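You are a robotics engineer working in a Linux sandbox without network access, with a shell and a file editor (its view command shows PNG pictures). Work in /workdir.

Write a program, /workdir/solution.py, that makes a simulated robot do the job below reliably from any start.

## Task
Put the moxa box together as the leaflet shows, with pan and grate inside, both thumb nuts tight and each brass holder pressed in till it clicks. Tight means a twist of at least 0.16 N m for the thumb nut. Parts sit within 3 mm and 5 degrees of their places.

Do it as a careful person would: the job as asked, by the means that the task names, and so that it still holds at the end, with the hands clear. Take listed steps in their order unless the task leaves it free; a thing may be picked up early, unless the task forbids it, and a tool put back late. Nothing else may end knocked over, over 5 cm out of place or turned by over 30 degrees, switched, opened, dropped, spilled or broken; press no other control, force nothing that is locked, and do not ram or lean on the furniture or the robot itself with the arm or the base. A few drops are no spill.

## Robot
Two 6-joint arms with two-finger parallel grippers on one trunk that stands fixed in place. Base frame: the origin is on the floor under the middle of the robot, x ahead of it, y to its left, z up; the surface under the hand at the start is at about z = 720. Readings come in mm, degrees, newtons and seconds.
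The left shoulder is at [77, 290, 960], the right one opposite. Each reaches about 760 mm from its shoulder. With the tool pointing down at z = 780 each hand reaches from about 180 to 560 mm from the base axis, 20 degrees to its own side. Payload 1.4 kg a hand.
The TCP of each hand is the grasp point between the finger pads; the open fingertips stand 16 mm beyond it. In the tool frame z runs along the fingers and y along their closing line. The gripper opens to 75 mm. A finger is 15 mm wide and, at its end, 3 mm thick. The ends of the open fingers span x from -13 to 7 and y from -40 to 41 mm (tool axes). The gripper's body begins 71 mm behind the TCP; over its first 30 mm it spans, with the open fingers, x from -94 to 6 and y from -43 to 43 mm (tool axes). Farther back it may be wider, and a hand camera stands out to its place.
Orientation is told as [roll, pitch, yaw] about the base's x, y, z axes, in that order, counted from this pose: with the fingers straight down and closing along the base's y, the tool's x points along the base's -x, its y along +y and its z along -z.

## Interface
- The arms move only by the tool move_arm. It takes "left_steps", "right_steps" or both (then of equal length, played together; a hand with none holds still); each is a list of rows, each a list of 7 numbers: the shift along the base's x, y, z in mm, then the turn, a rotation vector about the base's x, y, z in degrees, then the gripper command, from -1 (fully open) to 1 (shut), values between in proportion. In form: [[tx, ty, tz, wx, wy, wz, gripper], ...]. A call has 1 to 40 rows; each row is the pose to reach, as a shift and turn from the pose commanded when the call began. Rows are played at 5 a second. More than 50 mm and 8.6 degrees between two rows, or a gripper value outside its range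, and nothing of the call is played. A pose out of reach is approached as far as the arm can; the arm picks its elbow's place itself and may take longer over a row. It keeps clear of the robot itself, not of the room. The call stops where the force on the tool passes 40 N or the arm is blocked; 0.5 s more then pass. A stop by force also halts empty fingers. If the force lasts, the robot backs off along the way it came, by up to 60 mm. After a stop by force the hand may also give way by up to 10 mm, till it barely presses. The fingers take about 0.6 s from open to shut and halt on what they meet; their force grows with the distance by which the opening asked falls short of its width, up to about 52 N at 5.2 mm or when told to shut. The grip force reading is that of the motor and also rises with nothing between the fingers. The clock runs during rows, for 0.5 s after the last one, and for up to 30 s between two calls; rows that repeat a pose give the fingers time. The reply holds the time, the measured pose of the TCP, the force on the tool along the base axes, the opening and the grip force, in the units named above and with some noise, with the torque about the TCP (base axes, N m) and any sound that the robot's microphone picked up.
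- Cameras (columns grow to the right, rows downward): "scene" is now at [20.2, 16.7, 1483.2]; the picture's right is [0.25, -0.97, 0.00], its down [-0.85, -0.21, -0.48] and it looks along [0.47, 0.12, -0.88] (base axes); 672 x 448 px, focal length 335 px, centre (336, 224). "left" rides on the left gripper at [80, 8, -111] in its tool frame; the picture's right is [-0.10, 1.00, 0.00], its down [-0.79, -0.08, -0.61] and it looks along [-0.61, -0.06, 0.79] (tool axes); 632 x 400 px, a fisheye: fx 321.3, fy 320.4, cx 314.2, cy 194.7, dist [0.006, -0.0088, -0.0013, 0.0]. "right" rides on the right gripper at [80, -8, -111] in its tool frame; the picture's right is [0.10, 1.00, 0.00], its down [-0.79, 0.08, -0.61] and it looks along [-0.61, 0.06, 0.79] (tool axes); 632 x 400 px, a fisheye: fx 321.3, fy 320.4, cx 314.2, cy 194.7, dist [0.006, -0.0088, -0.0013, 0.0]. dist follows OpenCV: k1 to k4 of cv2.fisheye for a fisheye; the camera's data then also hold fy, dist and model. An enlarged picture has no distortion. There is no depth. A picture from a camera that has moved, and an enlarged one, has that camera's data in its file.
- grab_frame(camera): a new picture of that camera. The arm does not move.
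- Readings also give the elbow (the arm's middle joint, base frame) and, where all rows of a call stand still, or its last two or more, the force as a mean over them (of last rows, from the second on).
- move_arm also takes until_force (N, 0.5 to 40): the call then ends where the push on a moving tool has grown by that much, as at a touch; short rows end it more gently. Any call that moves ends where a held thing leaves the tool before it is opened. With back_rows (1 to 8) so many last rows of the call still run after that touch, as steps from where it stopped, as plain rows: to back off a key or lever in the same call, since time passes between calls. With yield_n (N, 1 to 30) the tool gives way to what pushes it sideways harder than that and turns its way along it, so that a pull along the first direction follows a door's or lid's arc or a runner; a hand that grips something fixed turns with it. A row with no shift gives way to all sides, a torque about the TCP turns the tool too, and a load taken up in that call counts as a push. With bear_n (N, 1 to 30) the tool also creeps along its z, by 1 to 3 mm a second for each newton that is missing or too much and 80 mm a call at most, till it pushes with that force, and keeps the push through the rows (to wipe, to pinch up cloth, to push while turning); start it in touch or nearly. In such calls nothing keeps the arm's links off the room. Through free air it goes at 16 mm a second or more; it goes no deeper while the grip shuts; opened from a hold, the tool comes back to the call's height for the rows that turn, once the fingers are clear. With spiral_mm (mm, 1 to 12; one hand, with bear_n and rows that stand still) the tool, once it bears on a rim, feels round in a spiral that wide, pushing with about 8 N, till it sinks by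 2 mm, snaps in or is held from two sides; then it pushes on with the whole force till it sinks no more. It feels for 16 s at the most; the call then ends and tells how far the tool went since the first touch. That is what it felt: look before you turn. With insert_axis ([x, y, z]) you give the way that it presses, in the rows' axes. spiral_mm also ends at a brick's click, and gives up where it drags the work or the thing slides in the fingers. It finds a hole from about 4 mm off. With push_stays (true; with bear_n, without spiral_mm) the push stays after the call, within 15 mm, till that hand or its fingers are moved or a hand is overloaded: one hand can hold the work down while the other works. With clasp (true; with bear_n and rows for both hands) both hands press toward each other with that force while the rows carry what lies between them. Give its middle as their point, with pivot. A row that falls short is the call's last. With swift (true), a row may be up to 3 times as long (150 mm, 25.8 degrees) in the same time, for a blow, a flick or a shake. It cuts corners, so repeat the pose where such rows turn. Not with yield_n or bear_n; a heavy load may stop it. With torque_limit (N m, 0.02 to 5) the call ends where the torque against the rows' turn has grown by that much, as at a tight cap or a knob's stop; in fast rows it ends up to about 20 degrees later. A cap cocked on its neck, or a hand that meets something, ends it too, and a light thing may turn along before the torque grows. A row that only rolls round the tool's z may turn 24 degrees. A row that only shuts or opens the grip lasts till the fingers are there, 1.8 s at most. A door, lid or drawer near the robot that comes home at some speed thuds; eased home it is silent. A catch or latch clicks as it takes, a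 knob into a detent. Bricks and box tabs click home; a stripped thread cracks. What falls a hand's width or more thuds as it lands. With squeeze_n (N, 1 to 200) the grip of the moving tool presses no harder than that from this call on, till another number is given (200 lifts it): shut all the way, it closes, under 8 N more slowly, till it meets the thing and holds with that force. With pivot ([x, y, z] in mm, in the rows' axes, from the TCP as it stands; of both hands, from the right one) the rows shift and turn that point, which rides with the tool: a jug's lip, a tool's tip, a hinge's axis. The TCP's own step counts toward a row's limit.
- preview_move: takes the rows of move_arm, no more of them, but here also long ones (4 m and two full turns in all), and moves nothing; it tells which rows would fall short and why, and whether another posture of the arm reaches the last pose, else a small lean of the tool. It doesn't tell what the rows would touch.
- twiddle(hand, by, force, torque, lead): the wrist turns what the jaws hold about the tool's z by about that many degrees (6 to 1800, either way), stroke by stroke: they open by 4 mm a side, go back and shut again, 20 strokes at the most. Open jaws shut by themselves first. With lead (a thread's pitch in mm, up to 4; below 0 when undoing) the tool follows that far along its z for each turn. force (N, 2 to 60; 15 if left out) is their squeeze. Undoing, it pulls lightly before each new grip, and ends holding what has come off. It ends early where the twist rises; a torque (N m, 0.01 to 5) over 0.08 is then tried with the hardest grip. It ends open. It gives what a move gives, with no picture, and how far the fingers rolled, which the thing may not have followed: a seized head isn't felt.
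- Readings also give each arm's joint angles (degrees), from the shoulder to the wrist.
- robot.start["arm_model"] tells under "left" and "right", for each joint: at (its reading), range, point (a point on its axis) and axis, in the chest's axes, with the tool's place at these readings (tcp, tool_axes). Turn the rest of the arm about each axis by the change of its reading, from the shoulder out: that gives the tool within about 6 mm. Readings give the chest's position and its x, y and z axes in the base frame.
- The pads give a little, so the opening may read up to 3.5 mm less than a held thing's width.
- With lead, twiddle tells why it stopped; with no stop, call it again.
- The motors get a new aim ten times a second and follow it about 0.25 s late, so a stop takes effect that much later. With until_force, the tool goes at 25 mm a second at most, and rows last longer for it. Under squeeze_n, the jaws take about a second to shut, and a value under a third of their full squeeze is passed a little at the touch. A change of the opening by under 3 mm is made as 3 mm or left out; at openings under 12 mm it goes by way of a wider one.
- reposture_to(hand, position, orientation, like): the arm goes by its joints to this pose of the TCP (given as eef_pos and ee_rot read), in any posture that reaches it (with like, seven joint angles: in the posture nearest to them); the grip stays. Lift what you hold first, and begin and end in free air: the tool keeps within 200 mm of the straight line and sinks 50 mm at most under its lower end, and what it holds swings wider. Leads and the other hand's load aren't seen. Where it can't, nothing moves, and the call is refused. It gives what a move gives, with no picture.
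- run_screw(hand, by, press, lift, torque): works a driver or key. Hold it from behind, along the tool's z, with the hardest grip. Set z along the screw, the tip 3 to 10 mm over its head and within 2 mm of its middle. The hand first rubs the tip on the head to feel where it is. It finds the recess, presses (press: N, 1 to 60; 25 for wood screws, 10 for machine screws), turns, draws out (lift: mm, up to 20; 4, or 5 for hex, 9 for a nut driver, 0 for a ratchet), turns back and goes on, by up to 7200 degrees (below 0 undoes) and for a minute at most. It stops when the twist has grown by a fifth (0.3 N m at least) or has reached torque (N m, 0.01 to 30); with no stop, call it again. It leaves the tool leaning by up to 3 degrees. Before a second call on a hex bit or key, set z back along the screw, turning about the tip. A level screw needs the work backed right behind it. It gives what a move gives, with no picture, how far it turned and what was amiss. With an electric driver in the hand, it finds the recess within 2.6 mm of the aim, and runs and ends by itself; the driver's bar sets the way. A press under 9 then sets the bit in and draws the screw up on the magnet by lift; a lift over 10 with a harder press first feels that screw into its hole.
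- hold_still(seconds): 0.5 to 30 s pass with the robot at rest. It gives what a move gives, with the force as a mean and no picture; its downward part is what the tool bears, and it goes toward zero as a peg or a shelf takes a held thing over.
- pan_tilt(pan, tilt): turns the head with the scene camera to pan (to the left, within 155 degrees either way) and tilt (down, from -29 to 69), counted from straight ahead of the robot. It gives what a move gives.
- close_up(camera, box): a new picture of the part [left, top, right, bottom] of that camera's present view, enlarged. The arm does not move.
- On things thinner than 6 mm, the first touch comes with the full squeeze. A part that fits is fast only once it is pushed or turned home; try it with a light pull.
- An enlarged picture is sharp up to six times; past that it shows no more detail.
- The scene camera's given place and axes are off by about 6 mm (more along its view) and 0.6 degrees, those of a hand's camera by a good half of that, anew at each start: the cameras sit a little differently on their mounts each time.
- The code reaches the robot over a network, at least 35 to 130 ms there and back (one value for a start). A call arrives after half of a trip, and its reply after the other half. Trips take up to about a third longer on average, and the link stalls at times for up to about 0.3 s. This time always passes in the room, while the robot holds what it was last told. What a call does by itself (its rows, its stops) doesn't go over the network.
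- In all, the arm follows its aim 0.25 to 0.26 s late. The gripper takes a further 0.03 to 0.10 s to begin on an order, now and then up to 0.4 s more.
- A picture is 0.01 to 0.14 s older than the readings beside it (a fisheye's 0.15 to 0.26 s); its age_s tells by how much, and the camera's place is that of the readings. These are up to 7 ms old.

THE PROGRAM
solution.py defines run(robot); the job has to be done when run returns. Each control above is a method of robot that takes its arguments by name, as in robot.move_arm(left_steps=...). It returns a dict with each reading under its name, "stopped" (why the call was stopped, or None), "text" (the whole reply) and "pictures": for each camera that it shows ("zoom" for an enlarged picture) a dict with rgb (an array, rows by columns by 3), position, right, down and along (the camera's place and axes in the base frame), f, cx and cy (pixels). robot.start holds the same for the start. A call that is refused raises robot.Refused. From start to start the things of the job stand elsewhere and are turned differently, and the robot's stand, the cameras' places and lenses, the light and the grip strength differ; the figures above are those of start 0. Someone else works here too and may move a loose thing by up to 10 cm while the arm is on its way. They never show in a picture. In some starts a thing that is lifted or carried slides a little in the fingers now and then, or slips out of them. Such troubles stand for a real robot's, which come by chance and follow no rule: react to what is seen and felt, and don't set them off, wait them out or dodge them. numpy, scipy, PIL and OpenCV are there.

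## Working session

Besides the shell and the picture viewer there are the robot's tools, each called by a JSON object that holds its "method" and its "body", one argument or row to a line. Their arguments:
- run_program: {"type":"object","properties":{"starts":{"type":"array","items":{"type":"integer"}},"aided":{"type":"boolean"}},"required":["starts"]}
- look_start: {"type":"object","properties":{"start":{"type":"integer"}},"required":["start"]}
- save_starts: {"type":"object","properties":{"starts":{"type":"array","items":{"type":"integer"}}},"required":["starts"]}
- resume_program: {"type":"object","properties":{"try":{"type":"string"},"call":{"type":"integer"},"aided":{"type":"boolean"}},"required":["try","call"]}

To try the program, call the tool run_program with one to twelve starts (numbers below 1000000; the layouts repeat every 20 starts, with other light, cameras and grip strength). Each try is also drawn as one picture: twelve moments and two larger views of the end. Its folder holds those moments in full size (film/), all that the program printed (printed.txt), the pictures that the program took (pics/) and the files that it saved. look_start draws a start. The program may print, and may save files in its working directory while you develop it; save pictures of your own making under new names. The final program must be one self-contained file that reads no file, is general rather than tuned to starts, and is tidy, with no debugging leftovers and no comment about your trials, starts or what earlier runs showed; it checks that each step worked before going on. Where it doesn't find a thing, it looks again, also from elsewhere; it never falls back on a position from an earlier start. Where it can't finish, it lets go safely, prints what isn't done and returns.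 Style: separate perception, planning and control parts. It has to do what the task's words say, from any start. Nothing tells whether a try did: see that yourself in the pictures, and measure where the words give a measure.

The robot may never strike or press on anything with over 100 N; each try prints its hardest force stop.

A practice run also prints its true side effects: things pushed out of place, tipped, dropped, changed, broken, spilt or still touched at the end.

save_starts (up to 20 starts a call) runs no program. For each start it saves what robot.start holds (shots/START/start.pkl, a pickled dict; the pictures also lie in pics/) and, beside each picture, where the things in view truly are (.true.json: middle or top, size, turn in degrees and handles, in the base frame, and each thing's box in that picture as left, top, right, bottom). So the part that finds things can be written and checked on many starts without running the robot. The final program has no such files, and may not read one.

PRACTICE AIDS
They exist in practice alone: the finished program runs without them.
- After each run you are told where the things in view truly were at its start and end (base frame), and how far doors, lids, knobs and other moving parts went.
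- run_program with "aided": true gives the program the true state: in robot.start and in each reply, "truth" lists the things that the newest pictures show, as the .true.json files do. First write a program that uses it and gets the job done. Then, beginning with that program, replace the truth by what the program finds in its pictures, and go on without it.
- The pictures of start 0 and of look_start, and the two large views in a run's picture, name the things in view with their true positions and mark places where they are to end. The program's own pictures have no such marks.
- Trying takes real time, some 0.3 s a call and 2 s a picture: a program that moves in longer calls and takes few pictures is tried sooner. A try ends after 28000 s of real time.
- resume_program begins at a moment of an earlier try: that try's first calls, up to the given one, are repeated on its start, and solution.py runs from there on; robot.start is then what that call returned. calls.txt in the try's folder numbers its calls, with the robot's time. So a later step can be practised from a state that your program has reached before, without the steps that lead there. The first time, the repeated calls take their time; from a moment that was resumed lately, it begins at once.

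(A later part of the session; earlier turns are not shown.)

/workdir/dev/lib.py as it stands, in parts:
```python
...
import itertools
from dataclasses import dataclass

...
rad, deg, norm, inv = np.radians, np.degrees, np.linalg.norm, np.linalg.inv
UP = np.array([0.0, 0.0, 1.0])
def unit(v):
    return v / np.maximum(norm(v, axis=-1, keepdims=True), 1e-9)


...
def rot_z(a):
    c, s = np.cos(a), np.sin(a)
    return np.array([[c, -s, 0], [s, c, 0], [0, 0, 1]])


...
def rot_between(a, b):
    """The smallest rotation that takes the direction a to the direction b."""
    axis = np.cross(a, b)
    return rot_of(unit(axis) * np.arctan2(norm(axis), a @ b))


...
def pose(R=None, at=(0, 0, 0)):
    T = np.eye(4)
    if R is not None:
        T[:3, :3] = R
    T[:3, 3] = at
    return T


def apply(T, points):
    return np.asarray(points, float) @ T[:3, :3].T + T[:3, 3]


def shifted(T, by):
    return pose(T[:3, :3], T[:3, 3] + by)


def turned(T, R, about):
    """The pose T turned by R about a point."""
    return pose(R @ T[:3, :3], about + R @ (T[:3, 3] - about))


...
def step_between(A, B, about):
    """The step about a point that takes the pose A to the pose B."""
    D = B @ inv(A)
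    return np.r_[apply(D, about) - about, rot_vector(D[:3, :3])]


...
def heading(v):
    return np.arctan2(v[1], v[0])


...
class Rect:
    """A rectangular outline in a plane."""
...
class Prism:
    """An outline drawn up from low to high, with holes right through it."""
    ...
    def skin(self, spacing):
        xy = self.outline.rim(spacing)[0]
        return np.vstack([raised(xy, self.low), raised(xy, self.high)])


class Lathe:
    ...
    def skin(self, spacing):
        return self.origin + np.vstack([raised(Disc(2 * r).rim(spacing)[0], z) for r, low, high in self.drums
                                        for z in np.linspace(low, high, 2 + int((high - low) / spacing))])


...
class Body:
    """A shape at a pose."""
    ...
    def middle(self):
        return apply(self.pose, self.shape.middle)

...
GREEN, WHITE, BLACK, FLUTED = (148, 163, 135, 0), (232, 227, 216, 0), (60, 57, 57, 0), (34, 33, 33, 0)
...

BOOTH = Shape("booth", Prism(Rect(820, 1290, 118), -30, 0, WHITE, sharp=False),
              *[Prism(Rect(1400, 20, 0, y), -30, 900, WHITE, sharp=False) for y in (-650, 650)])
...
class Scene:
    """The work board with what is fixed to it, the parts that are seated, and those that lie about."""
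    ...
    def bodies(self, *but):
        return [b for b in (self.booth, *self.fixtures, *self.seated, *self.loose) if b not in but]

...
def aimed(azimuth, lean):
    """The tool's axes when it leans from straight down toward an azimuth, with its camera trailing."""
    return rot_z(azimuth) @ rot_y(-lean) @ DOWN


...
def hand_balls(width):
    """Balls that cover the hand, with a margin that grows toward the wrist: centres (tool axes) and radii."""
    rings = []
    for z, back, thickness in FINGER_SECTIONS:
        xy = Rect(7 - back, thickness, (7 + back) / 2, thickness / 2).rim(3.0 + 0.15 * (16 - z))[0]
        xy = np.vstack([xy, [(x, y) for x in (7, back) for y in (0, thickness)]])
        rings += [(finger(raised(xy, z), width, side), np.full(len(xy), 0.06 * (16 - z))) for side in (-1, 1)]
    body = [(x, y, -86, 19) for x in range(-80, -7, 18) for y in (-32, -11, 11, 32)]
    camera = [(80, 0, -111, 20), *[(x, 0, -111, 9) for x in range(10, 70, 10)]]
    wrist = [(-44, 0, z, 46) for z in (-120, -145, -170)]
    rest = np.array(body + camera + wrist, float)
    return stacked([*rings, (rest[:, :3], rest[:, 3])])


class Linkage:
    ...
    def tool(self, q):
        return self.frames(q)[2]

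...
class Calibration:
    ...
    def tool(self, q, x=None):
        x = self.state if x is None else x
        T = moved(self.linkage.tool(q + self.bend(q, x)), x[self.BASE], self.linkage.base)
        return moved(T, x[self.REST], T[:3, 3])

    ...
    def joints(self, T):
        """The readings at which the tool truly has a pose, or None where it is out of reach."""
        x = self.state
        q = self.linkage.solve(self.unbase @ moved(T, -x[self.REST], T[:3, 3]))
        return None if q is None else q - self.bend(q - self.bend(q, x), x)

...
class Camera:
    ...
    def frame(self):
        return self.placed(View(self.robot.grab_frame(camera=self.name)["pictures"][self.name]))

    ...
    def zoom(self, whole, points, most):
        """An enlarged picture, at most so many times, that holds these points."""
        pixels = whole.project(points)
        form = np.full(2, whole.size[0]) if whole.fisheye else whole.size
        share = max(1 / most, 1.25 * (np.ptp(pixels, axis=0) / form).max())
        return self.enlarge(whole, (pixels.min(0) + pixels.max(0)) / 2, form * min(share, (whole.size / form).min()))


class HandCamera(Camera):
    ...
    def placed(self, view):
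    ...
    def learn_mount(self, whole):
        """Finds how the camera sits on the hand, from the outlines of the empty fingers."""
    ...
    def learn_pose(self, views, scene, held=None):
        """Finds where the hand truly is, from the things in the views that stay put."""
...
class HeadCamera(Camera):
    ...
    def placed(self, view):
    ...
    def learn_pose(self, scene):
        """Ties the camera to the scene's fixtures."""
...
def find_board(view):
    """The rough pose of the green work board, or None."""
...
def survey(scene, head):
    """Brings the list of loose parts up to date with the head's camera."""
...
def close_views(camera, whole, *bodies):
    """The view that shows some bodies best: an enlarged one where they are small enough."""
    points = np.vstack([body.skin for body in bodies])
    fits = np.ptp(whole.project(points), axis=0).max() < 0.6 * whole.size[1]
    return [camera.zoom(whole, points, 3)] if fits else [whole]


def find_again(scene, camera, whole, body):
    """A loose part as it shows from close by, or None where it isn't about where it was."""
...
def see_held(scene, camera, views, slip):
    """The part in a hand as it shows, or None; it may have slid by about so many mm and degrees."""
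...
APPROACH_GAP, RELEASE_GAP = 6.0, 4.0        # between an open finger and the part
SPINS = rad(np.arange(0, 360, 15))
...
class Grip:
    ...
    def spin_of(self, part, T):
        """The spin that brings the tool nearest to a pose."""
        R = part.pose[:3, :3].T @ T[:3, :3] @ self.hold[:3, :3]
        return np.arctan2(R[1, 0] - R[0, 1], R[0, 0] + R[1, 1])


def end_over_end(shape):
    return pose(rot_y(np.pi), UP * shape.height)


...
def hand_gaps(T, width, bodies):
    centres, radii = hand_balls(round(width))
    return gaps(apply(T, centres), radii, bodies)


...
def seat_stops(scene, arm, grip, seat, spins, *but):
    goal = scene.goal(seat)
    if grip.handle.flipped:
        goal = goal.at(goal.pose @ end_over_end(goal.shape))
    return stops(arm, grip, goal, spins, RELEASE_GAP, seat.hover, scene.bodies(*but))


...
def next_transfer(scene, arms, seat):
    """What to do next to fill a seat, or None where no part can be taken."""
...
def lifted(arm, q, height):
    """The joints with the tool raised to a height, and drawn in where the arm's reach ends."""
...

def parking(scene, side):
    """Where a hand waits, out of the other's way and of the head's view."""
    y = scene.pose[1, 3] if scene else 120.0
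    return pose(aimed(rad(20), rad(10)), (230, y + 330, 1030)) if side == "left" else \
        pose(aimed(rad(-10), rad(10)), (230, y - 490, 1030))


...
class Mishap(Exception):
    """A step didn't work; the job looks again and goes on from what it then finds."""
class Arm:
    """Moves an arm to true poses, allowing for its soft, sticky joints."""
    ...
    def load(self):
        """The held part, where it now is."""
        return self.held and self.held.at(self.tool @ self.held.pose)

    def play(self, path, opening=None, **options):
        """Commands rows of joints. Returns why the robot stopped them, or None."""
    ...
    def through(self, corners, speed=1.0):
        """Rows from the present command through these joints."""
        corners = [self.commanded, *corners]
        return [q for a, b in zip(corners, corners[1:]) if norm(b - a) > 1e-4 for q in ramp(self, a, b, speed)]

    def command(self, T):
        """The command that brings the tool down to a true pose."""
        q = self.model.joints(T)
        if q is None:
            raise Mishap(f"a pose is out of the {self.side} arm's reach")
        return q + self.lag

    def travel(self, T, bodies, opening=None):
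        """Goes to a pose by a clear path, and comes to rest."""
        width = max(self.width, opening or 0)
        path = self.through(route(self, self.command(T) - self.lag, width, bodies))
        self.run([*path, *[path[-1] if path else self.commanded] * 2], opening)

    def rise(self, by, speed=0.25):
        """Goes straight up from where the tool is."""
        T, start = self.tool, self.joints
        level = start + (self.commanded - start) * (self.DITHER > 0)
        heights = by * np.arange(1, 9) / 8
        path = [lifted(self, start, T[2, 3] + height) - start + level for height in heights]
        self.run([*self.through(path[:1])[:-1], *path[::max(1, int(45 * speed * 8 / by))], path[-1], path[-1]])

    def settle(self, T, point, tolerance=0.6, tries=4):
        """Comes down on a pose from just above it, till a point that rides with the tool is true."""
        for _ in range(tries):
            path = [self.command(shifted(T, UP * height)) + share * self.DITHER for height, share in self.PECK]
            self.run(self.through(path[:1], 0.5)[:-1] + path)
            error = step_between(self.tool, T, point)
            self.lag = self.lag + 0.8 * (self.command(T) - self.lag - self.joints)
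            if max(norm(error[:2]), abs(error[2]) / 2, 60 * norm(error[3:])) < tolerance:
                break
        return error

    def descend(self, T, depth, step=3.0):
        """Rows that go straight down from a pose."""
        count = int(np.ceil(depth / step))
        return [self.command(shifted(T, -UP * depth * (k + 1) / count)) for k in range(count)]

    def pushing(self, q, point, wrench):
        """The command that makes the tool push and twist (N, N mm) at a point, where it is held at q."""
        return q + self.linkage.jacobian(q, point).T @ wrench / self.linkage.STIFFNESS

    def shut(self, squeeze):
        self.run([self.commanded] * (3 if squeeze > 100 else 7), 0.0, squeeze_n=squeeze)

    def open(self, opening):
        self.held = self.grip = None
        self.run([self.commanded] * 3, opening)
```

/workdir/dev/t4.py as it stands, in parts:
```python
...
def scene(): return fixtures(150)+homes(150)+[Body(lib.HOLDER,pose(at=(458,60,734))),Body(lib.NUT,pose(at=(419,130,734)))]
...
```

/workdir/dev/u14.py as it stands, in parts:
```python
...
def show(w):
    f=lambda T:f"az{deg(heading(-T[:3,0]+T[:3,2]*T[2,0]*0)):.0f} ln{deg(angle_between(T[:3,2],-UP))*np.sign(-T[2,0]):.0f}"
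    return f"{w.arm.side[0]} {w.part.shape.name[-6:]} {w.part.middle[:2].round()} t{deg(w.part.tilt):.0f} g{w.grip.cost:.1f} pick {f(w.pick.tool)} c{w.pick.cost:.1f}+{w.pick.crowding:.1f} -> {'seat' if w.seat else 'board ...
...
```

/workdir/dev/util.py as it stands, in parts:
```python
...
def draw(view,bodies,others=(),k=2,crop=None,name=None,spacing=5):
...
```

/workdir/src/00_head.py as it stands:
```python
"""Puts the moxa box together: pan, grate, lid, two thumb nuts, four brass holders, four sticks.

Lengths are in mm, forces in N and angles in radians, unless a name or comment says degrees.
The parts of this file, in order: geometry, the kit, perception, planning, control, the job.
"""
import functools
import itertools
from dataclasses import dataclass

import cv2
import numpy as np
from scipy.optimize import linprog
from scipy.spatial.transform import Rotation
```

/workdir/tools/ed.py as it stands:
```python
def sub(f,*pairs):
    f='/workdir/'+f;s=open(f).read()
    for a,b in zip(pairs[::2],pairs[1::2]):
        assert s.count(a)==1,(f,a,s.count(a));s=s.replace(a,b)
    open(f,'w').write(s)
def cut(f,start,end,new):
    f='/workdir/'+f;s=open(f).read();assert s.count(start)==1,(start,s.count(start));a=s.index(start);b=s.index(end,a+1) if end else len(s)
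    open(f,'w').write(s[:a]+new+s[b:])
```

```bash
cd /workdir; cat > /tmp/e.py <<'EOF'
import sys; sys.path.insert(0,'/workdir/tools')
from ed import *
sub('src/20_kit.py','Prism(Rect(820, 1290, 118), -30, 0, WHITE, sharp=False)','Prism(Rect(1400, 1290), -30, 0, WHITE, sharp=False)')
sub('src/25_robot.py','[(80, 0, -111, 20),','[(80, 0, -111, 24),')
cut('src/50_planning.py','def parking',None,'''def parking(board_y, side):
    """Where a hand waits, out of the other's way and of the head's view."""
    azimuth, y = (20, board_y + 330) if side == "left" else (-10, board_y - 490)
    return pose(aimed(rad(azimuth), rad(10)), (230, y, 1030))


def tips_clear(T, part):
    """How far the hand has to rise from a pose for its fingertips to be over a part."""
    near = part.skin[norm((part.skin - T[:3, 3])[:, :2], axis=1) < 35]
    return near[:, 2].max() + 3 - apply(T, [(7, 0, 16), (-5, 0, 16)])[:, 2].min()
''')
cut('src/60_control.py','    def rise(self','    def settle','''    def rise(self, by):
        """Goes straight up from where the tool is, slowly at first."""
        start, height = self.joints, self.tool[2, 3]
        kept = (self.commanded - start) * (self.DITHER > 0)
        steps = [step for step in (0, 3, 7, 12, 18, 26, 36, 48, 63, 80, 100) if step < by - 2]
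        path = [lifted(self, start, height + step) + kept for step in (*steps, by, by)]
        self.run(self.through(path[:1])[:-1] + path)

''')
EOF
python3 /tmp/e.py
cat > src/65_skills.py <<'EOF'


# ======================================================================================
# Control: taking, setting down and seating parts
# ======================================================================================

def look(scene, arm):
    """Takes a picture with a hand's camera, and learns from it where the hand is."""
    whole = arm.camera.frame()
    arm.camera.learn_pose([whole], scene, arm.load)
    return whole


def take(scene, way):
    """Picks a part up as planned, after a close look at it."""
    arm, grip, width = way.arm, way.grip, way.pick.width
    clear = tips_clear(way.pick.tool, way.part)
    arm.travel(shifted(way.pick.tool, UP * (clear + 28)), scene.bodies(), width)
    part = find_again(scene, arm.camera, look(scene, arm), way.part)
    scene.loose.remove(way.part)
    if not part:
        raise Mishap(f"the {way.part.shape.name} isn't where it was")
    T = grip.tool(part, grip.spin_of(part, way.pick.tool))
    scene.loose.append(part)
    change = step_between(way.pick.tool, T, T[:3, 3])
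    if norm(change[:3]) > 12 or norm(change[3:]) > rad(15) or hand_gaps(T, width, scene.bodies()).min() < 0:
        raise Mishap(f"the {part.shape.name} lies otherwise than it seemed")
    above = shifted(T, UP * clear)
    arm.settle(above, above[:3, 3], 1.0, 3)
    arm.run([*arm.descend(above, clear, 4), arm.command(T)])
    if norm(arm.tool[:3, 3] - T[:3, 3]) > 4:
        raise Mishap(f"the fingers met something beside the {part.shape.name}")
    hold = inv(arm.tool) @ part.pose
    scene.loose.remove(part)
    arm.shut(grip.handle.squeeze)
    arm.close_on(part.shape, grip, hold)
    arm.rise(45)
    arm.check_grip()


def carry(scene, arm, goal, near, rise):
    """Brings the held part to some height over a pose, with the hand as near to a pose as may be."""
    T = arm.grip.tool(goal, arm.grip.spin_of(goal, near) if goal.shape.round else 0)
    arm.travel(shifted(T, UP * rise), scene.bodies())
    arm.check_grip()


def measure_held(scene, arm, *with_it):
    """Looks how the part sits in the hand; returns the views, which show the other bodies too."""
    whole = look(scene, arm)
    part = see_held(scene, arm.camera, [whole], 4)
    if part:
        arm.hold(part)
    views = close_views(arm.camera, whole, arm.load, *with_it)
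    part = see_held(scene, arm.camera, views, 2)
    if not part:
        raise Mishap(f"the {arm.held.shape.name} doesn't show in the hand")
    arm.hold(part)
    return views


def aim(scene, arm, seat, near):
    """The tool's pose at which the held part is in its seat."""
    goal = scene.goal(seat)
    if arm.grip.handle.flipped:
        goal = goal.at(goal.pose @ end_over_end(goal.shape))
    spin = arm.grip.spin_of(goal, near)
    return arm.grip.tool(goal, spin if goal.shape.round else np.pi * round(spin / np.pi))


FEELS = [(0, 0), (1.5, 0), (-1.5, 0), (0, 1.5), (0, -1.5), (3, 0), (-3, 0), (1.5, 1.5), (-1.5, -1.5), (1.5, -1.5),
         (-1.5, 1.5)]


def enter(scene, arm, seat, near):
    """Brings the held part down into the mouth of its seat; returns the tool's pose with the part home."""
    home = aim(scene, arm, seat, near)
    arm.travel(shifted(home, UP * seat.hover), scene.bodies())
    arm.check_grip()
    views = measure_held(scene, arm, scene.goal(seat))
    scene.refit_host(seat, views, arm.load) if False else None
    home = aim(scene, arm, seat, near)
    ahead = rot_z(heading(home[:3, 2]))
    for offset in FEELS:
        T = shifted(home, ahead @ [*offset, 0])
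        above = shifted(T, UP * (seat.depth + 4))
        arm.settle(above, apply(above, arm.held.pose[:3, 3]))
        arm.run(arm.descend(above, 13, 2))
        if arm.tool[2, 3] < home[2, 3] + seat.depth - 5:
            return T
    raise Mishap(f"the {seat.shape.name} doesn't go in")


def lower(arm, home, force=3.0):
    """Goes on down till the held part is home; returns by how much it stays short."""
    left = arm.tool[2, 3] - home[2, 3]
    arm.run(arm.descend(shifted(home, UP * left), max(left, 0) + 3))
    return arm.tool[2, 3] - home[2, 3]


def let_go(arm, rise):
    """Eases the arm, opens the fingers a little and goes straight up."""
    opening = arm.grip.handle.width + 2 * RELEASE_GAP
    arm.run(arm.through([arm.joints]))
    arm.open(opening)
    arm.rise(rise)


def set_down(scene, way):
    """Sets the held part down on the board."""
    arm = way.arm
    planned = way.part.at(way.drop.tool @ way.grip.hold)
    arm.travel(shifted(way.drop.tool, UP * 30), scene.bodies())
    arm.check_grip()
    measure_held(scene, arm)
    lowest = apply(way.drop.tool, arm.held.skin)[:, 2].min()
    T = shifted(way.drop.tool, UP * (planned.skin[:, 2].min() - lowest))
    above = shifted(T, UP * 6)
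    arm.settle(above, above[:3, 3], 2.0, 2)
    lower(arm, T)
    let_go(arm, tips_clear(T, planned) + 25)
EOF
cat > src/70_job.py <<'EOF'


# ======================================================================================
# The job
# ======================================================================================

class Job:
    def __init__(self, robot):
        self.robot = robot
        self.arms = [Arm(robot, side) for side in ("left", "right")]
        self.head = HeadCamera(robot, self.arms)
        self.scene = None

    def park(self):
        for arm in self.arms:
            T = parking(self.scene.pose[1, 3] if self.scene else 120.0, arm.side)
            if norm(arm.tool[:3, 3] - T[:3, 3]) > 40:
                arm.travel(T, self.scene.bodies() if self.scene else [])

    def get_bearings(self):
        """Finds the board, and where the cameras and hands truly are."""
        self.park()
        self.robot.pan_tilt(pan=9, tilt=57)
        board = find_board(self.head.frame())
        self.scene = Scene(board)
        self.park()
        self.robot.pan_tilt(pan=float(0.8 * deg(heading(board[:3, 3] - [0, 20, 0]))), tilt=57)
        self.head.learn_pose(self.scene)
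        survey(self.scene, self.head)
        for arm in self.arms:
            for y, azimuth, lean, opening in ((130, 40, 30, 45), (40, 10, 15, 23)):
                side = arm.linkage.outward
                at = (410, board[1, 3] + side * y - 130 * (side < 0), 930)
                arm.travel(pose(aimed(rad(-side * azimuth), rad(lean)), at), self.scene.bodies(), opening)
                whole = arm.camera.frame()
                arm.camera.learn_mount(whole)
                arm.camera.learn_pose([arm.camera.placed(whole)], self.scene)
            self.park()

    def fill(self, seat):
        survey(self.scene, self.head)
        way = next_transfer(self.scene, self.arms, seat)
        take(self.scene, way)
        arm = way.arm
        if way.seat:
            home = enter(self.scene, arm, way.seat, way.drop.tool)
            short = lower(arm, home)
            print("short", short)
            let_go(arm, 60)
            seat.part = self.scene.goal(seat)
        else:
            set_down(self.scene, way)
        self.park()
EOF
cat >> src/60_control.py <<'EOF'

    def close_on(self, shape, grip, hold):
        """Notes a part that lay at hold (tool axes) before the pads took it into their middle."""
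        axis = hold[:3, 2]
        on_pads = hold[:3, 3] + axis * (((0, 0, 9) - hold[:3, 3]) @ axis)
        hold = shifted(turned(hold, rot_between(axis, unit(axis * [1, 0, 1])), on_pads), -on_pads * [0, 1, 0])
        self.grip, self.held = replace(grip, hold=hold), Body(shape, hold)
        self.check_grip()

    def hold(self, part):
        """Notes where the held part was seen."""
        self.held = part.at(inv(self.tool) @ part.pose)
        self.grip = replace(self.grip, hold=self.held.pose)

    def check_grip(self):
        if not -4.5 < self.width - self.grip.handle.width < 2.5:
            raise Mishap(f"the {self.held.shape.name} isn't in the fingers as it should be")
EOF
sed -i 's/from dataclasses import dataclass/from dataclasses import dataclass, replace/' src/00_head.py
cat > dev/harness.py <<'EOF'
"""dev only: logging, overlays, checkpoints"""
import sys,os,time,pickle,io,traceback; sys.path.insert(0,'/workdir/dev')
import lib
from util import *
class Spy:
    def __init__(s,robot,n0=0):
        s.r=robot;s.n=n0;s.start=robot.start;s.Refused=robot.Refused;s.truth=[];s.t=robot.start.get('time',0);s.log=open('calls.log','w')
    def __getattr__(s,name):
        f=getattr(s.r,name)
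        def g(**k):
            r=f(**k);s.n+=1;s.t=r.get('time',s.t)
            if r.get('truth'): s.truth=r['truth']['things'] if isinstance(r['truth'],dict) else r['truth']
            h='left' if 'left_steps' in k else 'right' if 'right_steps' in k else None
            if h:
                txt=[l for l in r['text'].split('\n') if any(w in l.lower() for w in('sound','hear','click','stop','crack','thud'))]
                print(s.n,f't{s.t:.1f}',h,len(k[h+'_steps']),{a:b for a,b in k.items() if 'steps' not in a},r[h+'_eef_pos'],r[h+'_ee_rot'],'F',r[h+'_contact_force'],'M',r[h+'_wrist_torque'],'w',r[h+'_width'],r[h+'_finger_force'],r['stopped'] or '',*txt,file=s.log,flush=True)
            else: print(s.n,name,k,file=s.log,flush=True)
            return r
        return g
SPY=None;JOB=None;K=[0]
def say(*a):
    print(f'[{SPY.n} t{SPY.t:.0f}]',*a,flush=True);print('#',*a,file=SPY.log,flush=True)
def true_err(b):
    key=b.shape.name.split()[-1];tr=SPY.truth
    bd=[t for t in tr if t['name'].endswith('board')]
    if bd: JOB.y0=bd[0]['centre'][1]
    c=[t for t in tr if t['name'].split()[-1]==key]
    if not c or not hasattr(JOB,'y0'): return '?'
    W=pose(at=(488,JOB.y0,720))@inv(JOB.scene.pose);p=apply(W,b.middle);t=min(c,key=lambda t:norm(p-t['centre']))
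    return f"err{(p-t['centre']).round(1)} tilt {deg(b.tilt):.1f}/{t['tilt']} yaw {deg(heading((W@b.pose)[:3,0]))-90:.1f}/{t['yaw']}"
def snap(view,bodies,others,tag):
    K[0]+=1;os.makedirs('ov',exist_ok=True)
    draw(view,bodies,others,k=1 if not view.fisheye else 2,name=f'ov/{SPY.n:04d}_{K[0]}_{tag}.jpg')
def wrap_(obj,name,after):
    f=getattr(obj,name);f=getattr(f,'orig',f)
    def g(*a,**k):
        r=f(*a,**k);after(r,*a,**k);return r
    g.orig=f;setattr(obj,name,g)
LAST={}
def install():
    def fb(r,views,body,others,*a,**k): LAST.update(fit=r,views=views,body=body,others=others)
    wrap_(lib,'fit_body',fb)
    def shown(tag):
        def after(r,*a,**k):
            f=LAST['fit'];b=LAST['body'].at(f.pose);d=step_between(LAST['body'].pose,f.pose,b.middle)
            say(tag,b.shape.name,'OK' if r else 'FAIL',f'm{f.match:.2f} n{f.count:.0f} moved',d[:3].round(1),deg(d[3:]).round(1),true_err(b))
            snap(LAST['views'][0],[b],LAST['others'],tag)
        return after
    wrap_(lib,'find_again',shown('find'));wrap_(lib,'see_held',shown('held'))
    wrap_(lib.Arm,'settle',lambda r,arm,*a,**k:say('settle',r[:3].round(1),deg(r[3:]).round(1),'lag',deg(arm.lag).round(1)))
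    wrap_(lib.HandCamera,'learn_pose',lambda r,cam,views,scene,held=None:(say('pose',r,'rest',cam.model.state[22:25].round(1),deg(cam.model.state[25:]).round(2)),r or snap(views[0],scene.fixtures,scene.bodies(*scene.fixtures),'pose')))
    from u14 import show
    wrap_(lib,'next_transfer',lambda r,*a:say('PLAN',show(r) if r else None))
NAMES={id(v):k for k,v in vars(lib).items() if isinstance(v,(lib.Shape,))}
class P(pickle.Pickler):
    def persistent_id(s,o): return 'robot' if o is SPY else NAMES.get(id(o))
class U(pickle.Unpickler):
    def persistent_load(s,k): return SPY if k=='robot' else getattr(lib,k)
def save(tag,*extra):
    for a in JOB.arms: a.reply={k:v for k,v in a.reply.items() if k!='pictures'}
    P(open(f'ck_{SPY.n}_{tag}.pkl','wb')).dump((JOB,SPY.n,extra));say('CHECKPOINT',tag)
def begin(robot,ck=None):
    global SPY,JOB
    SPY=Spy(robot);install()
    if ck: JOB,SPY.n,extra=U(open('/workdir/runs/'+ck,'rb')).load();return JOB,extra
    JOB=lib.Job(SPY);return JOB,()
EOF
cat > solution.py <<'EOF'
import sys; sys.path.insert(0,'/workdir/dev')
import harness as H
def run(robot):
    job,_=H.begin(robot)
    job.get_bearings();H.save('bearings')
    for seat in job.scene.seats[:3]:
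        job.fill(seat);H.save(seat.shape.name)
EOF
python3 tools/build.py; python3 -c "
import sys; sys.path.insert(0,'dev'); import harness"
```

```text
(no output)
```

{"method": "run_program", "body": {
  "starts": [1],
  "aided": true
}}

```text
start 1: the program crashed; ended at 46 s after 54 calls; force stops 0; side effects: none; picture: runs/010_start1/film.png
truly, at the start (base frame, mm): ash pan middle [388.0, 340.0, 743.0], turned -90.0 degrees; ember grate middle [393.0, 500.0, 743.0], turned -90.0 degrees; moxa box lid middle [543.0, 400.0, 752.0], turned -90.0 degrees; moxa stick middle [478.0, -55.0, 779.0], turned -90.0 degrees; moxa stick middle [478.0, -118.0, 779.0], turned -90.0 degrees; moxa stick middle [478.0, -181.0, 779.0], turned -90.0 degrees; moxa stick middle [478.0, -244.0, 779.0], turned -90.0 degrees; thumb nut middle [309.0, 262.0, 729.0], turned -103.0 degrees; thumb nut middle [440.0, 154.0, 743.0], turned 19.0 degrees; brass holder middle [297.0, 36.0, 734.0], turned -64.0 degrees; brass holder middle [575.0, 27.0, 750.0], turned -11.0 degrees; brass holder middle [575.0, -164.0, 750.0], turned -95.0 degrees; brass holder middle [343.0, -309.0, 734.0], turned 145.0 degrees; moxa box work board middle [488.0, 150.0, 736.0], turned -90.0 degrees; moxa box middle [568.0, 150.0, 775.0], turned -90.0 degrees
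truly, at the end (base frame, mm): ash pan middle [420.0, 280.0, 743.0], turned -91.0 degrees; ember grate middle [393.0, 500.0, 743.0], turned -90.0 degrees; moxa box lid middle [543.0, 400.0, 752.0], turned -90.0 degrees; moxa stick middle [478.0, -55.0, 779.0], turned -90.0 degrees; moxa stick middle [478.0, -118.0, 779.0], turned -90.0 degrees; moxa stick middle [478.0, -181.0, 779.0], turned -90.0 degrees; moxa stick middle [478.0, -244.0, 779.0], turned -90.0 degrees; thumb nut middle [309.0, 262.0, 729.0], turned -103.0 degrees; thumb nut middle [440.0, 154.0, 743.0], turned 19.0 degrees; brass holder middle [297.0, 36.0, 734.0], turned -64.0 degrees; brass holder middle [575.0, 27.0, 750.0], turned -11.0 degrees; brass holder middle [575.0, -164.0, 750.0], turned -95.0 degrees; brass holder middle [343.0, -309.0, 734.0], turned 145.0 degrees; moxa box work board middle [488.0, 150.0, 736.0], turned -90.0 degrees; moxa box middle [568.0, 150.0, 775.0], turned -90.0 degrees
[33 t22] pose True rest [-0. -0. -0.] [ 0.   -0.02  0.01]
[36 t25] pose True rest [-0.4 -0.1  0.2] [ 0.17  0.03 -0.03]
[40 t33] pose True rest [-0. -0. -0.] [ 0.02 -0.02 -0.01]
[43 t36] pose True rest [-0.2 -0.1  0.2] [-0.18  0.05 -0.19]
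[44 t41] CHECKPOINT bearings
[51 t41] PLAN l pan [378. 341.] t1 g0.2 pick az0 ln19 c0.0+0.7 -> seat az-0 ln20 c0.0+0.4 bend54
[53 t46] pose True rest [-0.2  0.1  0.4] [-0.03  0.11  0.01]
[54 t46] find pan FAIL m0.02 n250 moved [-4.2  0.   0.3] [-0.4  0.   0.5] err[-35.7  68.5   0.1] tilt 0.4/0 yaw -90.3/-91.0
Traceback (most recent call last):
  File "solution.py", line 7, in run
    job.fill(seat);H.save(seat.shape.name)
    ~~~~~~~~^^^^^^
  File "/workdir/dev/lib.py", line 1855, in fill
    take(self.scene, way)
    ~~~~^^^^^^^^^^^^^^^^^
  File "/workdir/dev/lib.py", line 1713, in take
    raise Mishap(f"the {way.part.shape.name} isn't where it was")
lib.Mishap: the pan isn't where it was
```

```bash
cd /workdir; cat > solution.py <<'EOF'
import sys; sys.path.insert(0,'/workdir/dev')
import harness as H, lib
def run(robot):
    job,_=H.begin(robot)
    job.get_bearings();H.save('bearings')
    for seat in job.scene.seats[:3]:
        for k in range(3):
            try:
                job.fill(seat);H.save(seat.shape.name);break
            except lib.Mishap as e:
                H.say('MISHAP',e)
                if any(a.held for a in job.arms): return
                job.park()
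    print(' '*1400)
EOF
```

```text
(no output)
```

{"method": "run_program", "body": {
  "starts": [1],
  "aided": true
}}

```text
start 1: the program ran to its end; ended at 179 s after 124 calls; force stops 0; side effects: none; picture: runs/011_start1/film.png
truly, at the start (base frame, mm): ash pan middle [388.0, 340.0, 743.0], turned -90.0 degrees; ember grate middle [393.0, 500.0, 743.0], turned -90.0 degrees; moxa box lid middle [543.0, 400.0, 752.0], turned -90.0 degrees; moxa stick middle [478.0, -55.0, 779.0], turned -90.0 degrees; moxa stick middle [478.0, -118.0, 779.0], turned -90.0 degrees; moxa stick middle [478.0, -181.0, 779.0], turned -90.0 degrees; moxa stick middle [478.0, -244.0, 779.0], turned -90.0 degrees; thumb nut middle [309.0, 262.0, 729.0], turned -103.0 degrees; thumb nut middle [440.0, 154.0, 743.0], turned 19.0 degrees; brass holder middle [297.0, 36.0, 734.0], turned -64.0 degrees; brass holder middle [575.0, 27.0, 750.0], turned -11.0 degrees; brass holder middle [575.0, -164.0, 750.0], turned -95.0 degrees; brass holder middle [343.0, -309.0, 734.0], turned 145.0 degrees; moxa box work board middle [488.0, 150.0, 736.0], turned -90.0 degrees; moxa box middle [568.0, 150.0, 775.0], turned -90.0 degrees
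truly, at the end (base frame, mm): ash pan middle [568.0, 149.0, 751.0], turned -90.0 degrees; ember grate middle [569.0, 150.0, 771.0], turned -90.0 degrees; moxa box lid middle [568.0, 151.0, 812.0], turned -90.0 degrees; moxa stick middle [478.0, -55.0, 779.0], turned -90.0 degrees; moxa stick middle [478.0, -118.0, 779.0], turned -90.0 degrees; moxa stick middle [478.0, -181.0, 779.0], turned -90.0 degrees; moxa stick middle [478.0, -244.0, 779.0], turned -90.0 degrees; thumb nut middle [309.0, 262.0, 729.0], turned -103.0 degrees; thumb nut middle [440.0, 154.0, 743.0], turned 19.0 degrees; brass holder middle [297.0, 36.0, 734.0], turned -64.0 degrees; brass holder middle [575.0, 27.0, 750.0], turned -11.0 degrees; brass holder middle [575.0, -164.0, 750.0], turned -95.0 degrees; brass holder middle [343.0, -309.0, 734.0], turned 145.0 degrees
 0.4 -0.1 -0.7] tilt 0.7/1 yaw -90.5/-90.0
[87 t107] held grate OK m0.76 n184 moved [-0.  0.  0.] [-0.  0.  0.] err[ 0.4 -0.1 -0.7] tilt 0.7/1 yaw -90.5/-90.0
[91 t117] settle [ 1.8  0.9 -0.3] [-0.  -0.1  0.1] lag [ 0.1  0.3 -0.8  0.  -0.   0. ]
short -0.04667279182456241
[97 t131] CHECKPOINT grate
[104 t131] PLAN l lid [533. 401.] t0 g0.0 pick az-0 ln25 c0.0+0.3 -> seat az-0 ln25 c0.0+0.5 bend60
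[106 t137] pose True rest [-0.3  0.   0.2] [0.05 0.07 0.09]
[106 t137] find lid OK m0.82 n275 moved [-0. -0. -0.] [ 0. -0.  0.] err[0.4 0.3 0. ] tilt 0.2/0 yaw -90.0/-90.0
[109 t145] settle [ 0.6 -0.4  0.8] [-0.1 -0.4 -0.1] lag [ 0.1  0.3  0.  -0.2 -0.1  0. ]
[114 t155] pose True rest [-0.5 -0.6 -0.1] [ 0.09  0.11 -0.21]
[114 t155] held lid OK m0.83 n380 moved [-0.4 -0.1  0.5] [-0.1 -0.3  0.1] err[-0.3  0.6  0.5] tilt 1.0/1 yaw -90.7/-91.0
[114 t155] held lid OK m0.82 n380 moved [ 0. -0. -0.] [-0. -0. -0.] err[-0.3  0.6  0.5] tilt 1.0/1 yaw -90.7/-91.0
[118 t165] settle [-1.4 -0.8  0.7] [ 0.   0.2 -0.1] lag [-0.1 -0.3 -0.3 -0.3  0.1 -0.1]
short 0.32217529524245947
[124 t179] CHECKPOINT lid
```

```bash
cd /workdir; cat runs/011_start1/printed.txt | cut -c1-200
```

```text
[33 t22] pose True rest [-0. -0. -0.] [ 0.   -0.02  0.01]
[36 t25] pose True rest [-0.3 -0.1  0.1] [0.17 0.02 0.04]
[40 t33] pose True rest [-0. -0. -0.] [ 0.02 -0.02 -0.01]
[43 t36] pose True rest [-0.  -0.1  0.1] [-0.12 -0.   -0.12]
[44 t40] CHECKPOINT bearings
[51 t40] PLAN l pan [378. 341.] t1 g0.2 pick az0 ln19 c0.0+0.7 -> seat az-0 ln20 c0.0+0.4 bend54
[53 t46] pose True rest [-0.2  0.2  0.3] [-0.02  0.06 -0.03]
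[54 t46] find pan OK m0.93 n193 moved [ 0.  0. -0.] [-0. -0. -0.] err[ 0.4  0.9 -1. ] tilt 0.1/0 yaw -90.1/-90.0
[56 t52] settle [ 0.7  0.2 -0.6] [-0.2  0.  -0. ] lag [ 0.   0.3 -0.   0.1 -0.   0.1]
[61 t61] pose True rest [-0.3  0.3  0. ] [ 0.1   0.05 -0.13]
[61 t61] held pan OK m0.90 n150 moved [-0.4 -0.1  1.9] [-0.1 -0.3 -0.2] err[ 0.8  0.3 -0.2] tilt 0.8/1 yaw -90.6/-90.0
[61 t61] held pan OK m0.90 n150 moved [-0. -0.  0.] [ 0.  0. -0.] err[ 0.8  0.3 -0.2] tilt 0.8/1 yaw -90.6/-90.0
[65 t72] settle [ 0.1  0.6 -0.5] [ 0.  -0.2 -0.1] lag [-0.   0.3 -0.3 -0.1  0.1  0.2]
short -0.022844084667099196
[71 t86] CHECKPOINT pan
[78 t86] PLAN l grate [383. 501.] t0 g0.3 pick az-0 ln20 c0.0+0.7 -> seat az-0 ln20 c0.0+0.5 bend53
[80 t91] pose True rest [-0.2  0.2  0.1] [-0.16 -0.08  0.05]
[80 t91] find grate OK m0.77 n130 moved [ 0.1  0.  -0.2] [-0.  -0.1 -0. ] err[ 0.7  1.  -1.8] tilt 0.1/0 yaw -90.1/-90.0
[82 t96] settle [0.7 0.4 0. ] [-0.  -0.1  0.1] lag [ 0.1  0.3 -0.   0.  -0.   0. ]
[87 t107] pose True rest [-0.2 -0.7  0.1] [ 0.09  0.07 -0.23]
[87 t107] held grate OK m0.76 n184 moved [-0.2 -0.1  1.6] [-0.1 -0.   0.1] err[ 0.4 -0.1 -0.7] tilt 0.7/1 yaw -90.5/-90.0
[87 t107] held grate OK m0.76 n184 moved [-0.  0.  0.] [-0.  0.  0.] err[ 0.4 -0.1 -0.7] tilt 0.7/1 yaw -90.5/-90.0
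[91 t117] settle [ 1.8  0.9 -0.3] [-0.  -0.1  0.1] lag [ 0.1  0.3 -0.8  0.  -0.   0. ]
short -0.04667279182456241
[97 t131] CHECKPOINT grate
[104 t131] PLAN l lid [533. 401.] t0 g0.0 pick az-0 ln25 c0.0+0.3 -> seat az-0 ln25 c0.0+0.5 bend60
[106 t137] pose True rest [-0.3  0.   0.2] [0.05 0.07 0.09]
[106 t137] find lid OK m0.82 n275 moved [-0. -0. -0.] [ 0. -0.  0.] err[0.4 0.3 0. ] tilt 0.2/0 yaw -90.0/-90.0
[109 t145] settle [ 0.6 -0.4  0.8] [-0.1 -0.4 -0.1] lag [ 0.1  0.3  0.  -0.2 -0.1  0. ]
[114 t155] pose True rest [-0.5 -0.6 -0.1] [ 0.09  0.11 -0.21]
[114 t155] held lid OK m0.83 n380 moved [-0.4 -0.1  0.5] [-0.1 -0.3  0.1] err[-0.3  0.6  0.5] tilt 1.0/1 yaw -90.7/-91.0
[114 t155] held lid OK m0.82 n380 moved [ 0. -0. -0.] [-0. -0. -0.] err[-0.3  0.6  0.5] tilt 1.0/1 yaw -90.7/-91.0
[118 t165] settle [-1.4 -0.8  0.7] [ 0.   0.2 -0.1] lag [-0.1 -0.3 -0.3 -0.3  0.1 -0.1]
short 0.32217529524245947
[124 t179] CHECKPOINT lid
                                                                                                                                                                                                        
```

```bash
cd /workdir; tail -3 runs/011_start1/calls.txt | cut -c1-200; cat > solution.py <<'EOF'
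import sys; sys.path.insert(0,'/workdir/dev')
import harness as H, lib
from util import *
def run(robot):
    job,_=H.begin(robot,'011_start1/ck_124_lid.pkl');sc=job.scene;seat=sc.seats[3]
    for k in range(3):
        try:
            survey(sc,job.head);way=next_transfer(sc,job.arms,seat);take(sc,way);break
        except Mishap as e: H.say(e);job.park()
    arm=way.arm
    st=seat_stops(sc,arm,arm.grip,seat,SPINS);goal=sc.goal(seat)
    H.say({round(deg(heading(s.tool[:3,2]))):(round(s.cost,1),round(s.crowding,1)) for s in st.values()})
    near=turned(way.drop.tool,rot_z(rad(35)),goal.middle)
    home=aim(sc,arm,seat,near);arm.travel(shifted(home,UP*seat.hover),sc.bodies())
    measure_held(sc,arm,goal);home=aim(sc,arm,seat,near)
    above=shifted(home,UP*16)
    for k in range(3): arm.settle(above,goal.middle+UP*7,tries=1)
    H.save('above',home)
    def rep(tag):
        p=arm.load.pose[:3,3]-goal.pose[:3,3];H.say(tag,p.round(1),'az',deg(heading(arm.tool[:3,2])).round(1),arm.reply['left_contact_force'],arm.reply['left_wrist_torque'],arm.width)
    def pic(tag):
        v=arm.camera.zoom(arm.camera.frame(),goal.skin,3);H.snap(v,[goal],sc.bodies(),tag)
        H.say([(t['centre'],t['yaw'],t['tilt']) for t in H.SPY.truth if 'nut' in t['name'] and t['centre'][2]>790])
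    rep('above')
    arm.run(arm.descend(above,10,2));rep('10')
    arm.run(arm.descend(shifted(above,-UP*10),10,2));rep('20');pic('down')
    h=arm.tool[2,3]-home[2,3];held=arm.held;grip=arm.grip
    def at(a,h,F): 
        q=arm.model.joints(turned(shifted(home,UP*h),rot_z(rad(a)),goal.middle));return arm.pushing(q,goal.middle,np.r_[0,0,-F,0,0,0])
    for k in range(8):
        arm.run(arm.through([at(0,h,2)]));rep('push')
        arm.play([at(a,h,2) for a in np.linspace(0,-70,11)]);rep('turned');h=arm.tool[2,3]-home[2,3]
        arm.run(arm.through([at(-70,h,0)]));arm.open(36);arm.held=held;arm.grip=grip
        arm.run([at(a,h,0) for a in np.linspace(-70,0,11)]+[at(0,h,0)]);rep('back');pic('back')
        arm.shut(200);rep('shut')
    print(' '*1400)
EOF
```

```text
122 171.4 s move_arm
123 174.2 s move_arm
124 178.7 s move_arm
```

{"method": "resume_program", "body": {
  "try": "011_start1",
  "call": 124,
  "aided": true
}}

```text
start 1: the program crashed; ended at 202 s after 29 calls; force stops 0; side effects: none; picture: runs/012_start1/film.png
truly, at the start (base frame, mm): ash pan middle [388.0, 340.0, 743.0], turned -90.0 degrees; ember grate middle [393.0, 500.0, 743.0], turned -90.0 degrees; moxa box lid middle [543.0, 400.0, 752.0], turned -90.0 degrees; moxa stick middle [478.0, -55.0, 779.0], turned -90.0 degrees; moxa stick middle [478.0, -118.0, 779.0], turned -90.0 degrees; moxa stick middle [478.0, -181.0, 779.0], turned -90.0 degrees; moxa stick middle [478.0, -244.0, 779.0], turned -90.0 degrees; thumb nut middle [309.0, 262.0, 729.0], turned -103.0 degrees; thumb nut middle [440.0, 154.0, 743.0], turned 19.0 degrees; brass holder middle [297.0, 36.0, 734.0], turned -64.0 degrees; brass holder middle [575.0, 27.0, 750.0], turned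 -11.0 degrees; brass holder middle [575.0, -164.0, 750.0], turned -95.0 degrees; brass holder middle [343.0, -309.0, 734.0], turned 145.0 degrees; moxa box work board middle [488.0, 150.0, 736.0], turned -90.0 degrees; moxa box middle [568.0, 150.0, 775.0], turned -90.0 degrees
truly, at the end (base frame, mm): ash pan middle [568.0, 149.0, 751.0], turned -90.0 degrees; ember grate middle [569.0, 150.0, 771.0], turned -90.0 degrees; moxa box lid middle [568.0, 151.0, 812.0], turned -90.0 degrees; moxa stick middle [478.0, -55.0, 779.0], turned -90.0 degrees; moxa stick middle [478.0, -118.0, 779.0], turned -90.0 degrees; moxa stick middle [478.0, -181.0, 779.0], turned -90.0 degrees; moxa stick middle [478.0, -244.0, 779.0], turned -90.0 degrees; thumb nut middle [309.0, 262.0, 729.0], turned -103.0 degrees; thumb nut middle [440.0, 154.0, 743.0], turned 19.0 degrees; brass holder middle [297.0, 36.0, 734.0], turned -64.0 degrees; brass holder middle [575.0, 27.0, 750.0], turned -11.0 degrees; brass holder middle [575.0, -164.0, 750.0], turned -95.0 degrees; brass holder middle [343.0, -309.0, 734.0], turned 145.0 degrees
[133 t184] pose True rest [ 0.8  0.2 -0.1] [0.06 0.08 0.11]
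[134 t184] find thumb nut OK m0.44 n107 moved [-0.3  0.   0.4] [-0.1 -0.1 -0. ] err[1.2 0.8 1. ] tilt 0.6/0 yaw -89.9/-103.0
[137 t189] settle [-4.6 -6.  -7.1] [-0.5 -0.1 -0.6] lag [-3.1  3.2  3.1 -6.5  0.1 -1.9]
[138 t190] the fingers met something beside the thumb nut
[148 t196] pose True rest [-0.  -0.6  0. ] [-0.14 -0.25 -0.4 ]
[149 t196] find thumb nut OK m0.78 n71 moved [ 0.1 -0.2 -0.4] [-0.2 -0.1 -0. ] err[-1.2  0.6 -0.3] tilt 1.4/0 yaw -89.9/-103.0
[152 t202] settle [ 187.9 -183.7 -254.1] [  7.7 -11.3  -9.5] lag [-164.9   55.6  132.8 -237.5   33.  -127.6]
Traceback (most recent call last):
  File "solution.py", line 8, in run
    survey(sc,job.head);way=next_transfer(sc,job.arms,seat);take(sc,way);break
                                                            ~~~~^^^^^^^^
  File "/workdir/dev/lib.py", line 1721, in take
    arm.run([*arm.descend(above, clear, 4), arm.command(T)])
    ~~~~~~~^^^^^^^^^^^^^^^^^^^^^^^^^^^^^^^^^^^^^^^^^^^^^^^^^
  File "/workdir/dev/lib.py", line 1619, in run
    stopped = self.play(path, opening, **options)
  File "/workdir/dev/lib.py", line 1611, in play
    self.read(self.robot.move_arm(**{self.side + "_steps": rows}, **options))
              ~~~~~~~~~~~~~~~~~~~^^^^^^^^^^^^^^^^^^^^^^^^^^^^^^^^^^^^^^^^^^^
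  File "/workdir/dev/harness.py", line 11, in g
    r=f(**k);s.n+=1;s.t=r.get('time',s.t)
Refused: row 1 steps farther than a row can; nothing moved
```

```bash
cd /workdir; ls runs | tail -2; cat runs/012*/printed.txt | cut -c1-260
```

```text
011_start1
012_start1
[133 t184] pose True rest [ 0.8  0.2 -0.1] [0.06 0.08 0.11]
[134 t184] find thumb nut OK m0.44 n107 moved [-0.3  0.   0.4] [-0.1 -0.1 -0. ] err[1.2 0.8 1. ] tilt 0.6/0 yaw -89.9/-103.0
[137 t189] settle [-4.6 -6.  -7.1] [-0.5 -0.1 -0.6] lag [-3.1  3.2  3.1 -6.5  0.1 -1.9]
[138 t190] the fingers met something beside the thumb nut
[148 t196] pose True rest [-0.  -0.6  0. ] [-0.14 -0.25 -0.4 ]
[149 t196] find thumb nut OK m0.78 n71 moved [ 0.1 -0.2 -0.4] [-0.2 -0.1 -0. ] err[-1.2  0.6 -0.3] tilt 1.4/0 yaw -89.9/-103.0
[152 t202] settle [ 187.9 -183.7 -254.1] [  7.7 -11.3  -9.5] lag [-164.9   55.6  132.8 -237.5   33.  -127.6]
Traceback (most recent call last):
  File "solution.py", line 8, in run
    survey(sc,job.head);way=next_transfer(sc,job.arms,seat);take(sc,way);break
                                                            ~~~~^^^^^^^^
  File "/workdir/dev/lib.py", line 1721, in take
    arm.run([*arm.descend(above, clear, 4), arm.command(T)])
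    ~~~~~~~^^^^^^^^^^^^^^^^^^^^^^^^^^^^^^^^^^^^^^^^^^^^^^^^^
  File "/workdir/dev/lib.py", line 1619, in run
    stopped = self.play(path, opening, **options)
  File "/workdir/dev/lib.py", line 1611, in play
    self.read(self.robot.move_arm(**{self.side + "_steps": rows}, **options))
              ~~~~~~~~~~~~~~~~~~~^^^^^^^^^^^^^^^^^^^^^^^^^^^^^^^^^^^^^^^^^^^
  File "/workdir/dev/harness.py", line 11, in g
    r=f(**k);s.n+=1;s.t=r.get('time',s.t)
Refused: row 1 steps farther than a row can; nothing moved
```

```bash
cd /workdir; cat runs/012*/calls.log | grep -v close_up | cut -c1-260; grep -v -e close_up -e grab runs/011*/calls.log | tail -12 | cut -c1-200
```

```text
125 grab_frame {'camera': 'scene'}
132 t183.5 left 14 {} [309.2, 266.8, 792.4] [-0.5, -25.5, -1.1] F [0.8, -0.9, -0.4] M [-0.01, 0.03, 0.05] w 37.0 0.1 
133 grab_frame {'camera': 'left'}
# pose True rest [ 0.8  0.2 -0.1] [0.06 0.08 0.11]
# find thumb nut OK m0.44 n107 moved [-0.3  0.   0.4] [-0.1 -0.1 -0. ] err[1.2 0.8 1. ] tilt 0.6/0 yaw -89.9/-103.0
135 t186.7 left 9 {} [311.8, 265.2, 767.7] [-0.7, -26.1, -1.4] F [0.7, 0.0, 0.1] M [0.03, -0.02, 0.0] w 37.0 0.1 
136 t187.7 left 9 {} [307.6, 267.6, 766.8] [0.0, -25.1, -1.6] F [0.0, -0.3, 0.4] M [0.02, -0.02, 0.0] w 37.0 0.1 
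137 t188.7 left 9 {} [307.5, 267.4, 766.8] [0.0, -25.1, -1.7] F [-0.1, -0.6, 0.6] M [0.02, -0.02, -0.01] w 37.0 0.1 
# settle [-4.6 -6.  -7.1] [-0.5 -0.1 -0.6] lag [-3.1  3.2  3.1 -6.5  0.1 -1.9]
138 t189.5 left 6 {} [307.5, 267.4, 766.8] [0.0, -25.1, -1.7] F [0.2, 0.1, -0.4] M [-0.01, 0.02, -0.01] w 37.0 0.0 
# the fingers met something beside the thumb nut
139 t193.3 left 15 {} [259.1, 495.6, 1071.4] [2.3, -10.7, 20.4] F [-0.5, -0.6, -0.4] M [0.0, -0.02, 0.02] w 37.0 0.2 
140 grab_frame {'camera': 'scene'}
147 t195.9 left 16 {} [261.1, 497.6, 1075.5] [2.3, -10.9, 20.7] F [-0.5, -0.5, -2.2] M [-0.01, 0.01, -0.02] w 37.0 0.2 
148 grab_frame {'camera': 'left'}
# pose True rest [-0.  -0.6  0. ] [-0.14 -0.25 -0.4 ]
# find thumb nut OK m0.78 n71 moved [ 0.1 -0.2 -0.4] [-0.2 -0.1 -0. ] err[-1.2  0.6 -0.3] tilt 1.4/0 yaw -89.9/-103.0
150 t199.2 left 10 {} [249.3, 485.2, 1031.6] [0.6, -10.0, 20.2] F [0.4, 0.7, 1.6] M [-0.03, 0.01, 0.02] w 37.0 0.0 
151 t201.2 left 19 {} [137.5, 452.8, 1026.3] [-7.2, -13.7, 12.3] F [1.0, -0.6, -0.1] M [0.02, 0.01, 0.0] w 37.0 0.1 
152 t202.0 left 24 {} [137.6, 452.8, 1026.2] [-7.2, -13.7, 12.3] F [-0.5, 0.0, -0.1] M [0.02, 0.03, 0.01] w 37.0 0.1 
# settle [ 187.9 -183.7 -254.1] [  7.7 -11.3  -9.5] lag [-164.9   55.6  132.8 -237.5   33.  -127.6]
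115 t157.9 left 9 {} [561.6, 150.3, 849.6] [-0.7, -23.8, -0.4] F [-1.8, 0.6, -0.7] M [0.0, 0.0, 0.0] w 21.0 51.0 
116 t160.3 left 9 {} [562.1, 149.3, 849.5] [-0.6, -24.1, -0.4] F [1.6, -0.4, -1.0] M [0.01, 0.04, 0.01] w 21.0 51.2 
117 t162.7 left 9 {} [563.3, 151.0, 853.1] [-0.5, -24.5, -0.3] F [-0.2, -0.2, -0.3] M [0.01, -0.02, 0.0] w 21.0 51.2 
118 t165.1 left 9 {} [565.2, 150.7, 852.9] [-0.7, -24.8, -0.2] F [0.0, -0.9, -1.9] M [-0.01, 0.01, 0.0] w 21.0 50.9 
# settle [-1.4 -0.8  0.7] [ 0.   0.2 -0.1] lag [-0.1 -0.3 -0.3 -0.3  0.1 -0.1]
119 t167.1 left 7 {} [562.4, 149.6, 840.6] [-0.7, -24.4, -0.3] F [-0.5, -0.5, -1.3] M [-0.01, 0.01, -0.05] w 21.0 51.3 
120 t168.9 left 6 {} [563.5, 149.4, 827.8] [-0.7, -24.6, -0.3] F [0.0, 0.1, -1.1] M [0.0, 0.0, 0.0] w 21.0 50.8 
121 t169.9 left 2 {} [564.2, 151.0, 828.0] [-0.8, -24.8, -0.1] F [3.8, -1.7, 0.0] M [0.12, 0.04, 0.04] w 21.0 50.7 
122 t171.4 left 3 {} [563.7, 149.8, 827.4] [-0.8, -24.7, -0.2] F [0.4, 0.0, -0.5] M [-0.02, -0.01, 0.0] w 30.0 0.1 
123 t174.2 left 11 {} [563.0, 150.2, 882.4] [-0.6, -24.1, -0.3] F [-0.2, -0.2, -0.3] M [0.01, -0.04, 0.02] w 30.0 0.2 
124 t178.7 left 19 {} [242.5, 475.8, 1033.4] [0.1, -10.4, 19.6] F [1.4, 1.1, 1.4] M [0.0, -0.04, 0.04] w 30.0 0.1 
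# CHECKPOINT lid
```

```bash
cd /workdir; cat > /tmp/e.py <<'EOF'
import sys; sys.path.insert(0,'/workdir/tools')
from ed import *
sub('dev/harness.py',"""txt=[l for l in r['text'].split('\\n') if any(w in l.lower() for w in('sound','hear','click','stop','crack','thud'))]""",
"""txt=[l for l in r['text'].split('\\n') if l.strip() and not l.startswith(('left_','right_','time','chest','head pan'))]+[str([x for x in r if x not in s.start]),r[h+'_joint angles']]""")
EOF
python3 /tmp/e.py; sed -i 's/except Mishap as e: H.say(e);job.park()/except Mishap as e: H.say(e);return/' solution.py
```

```text
(no output)
```

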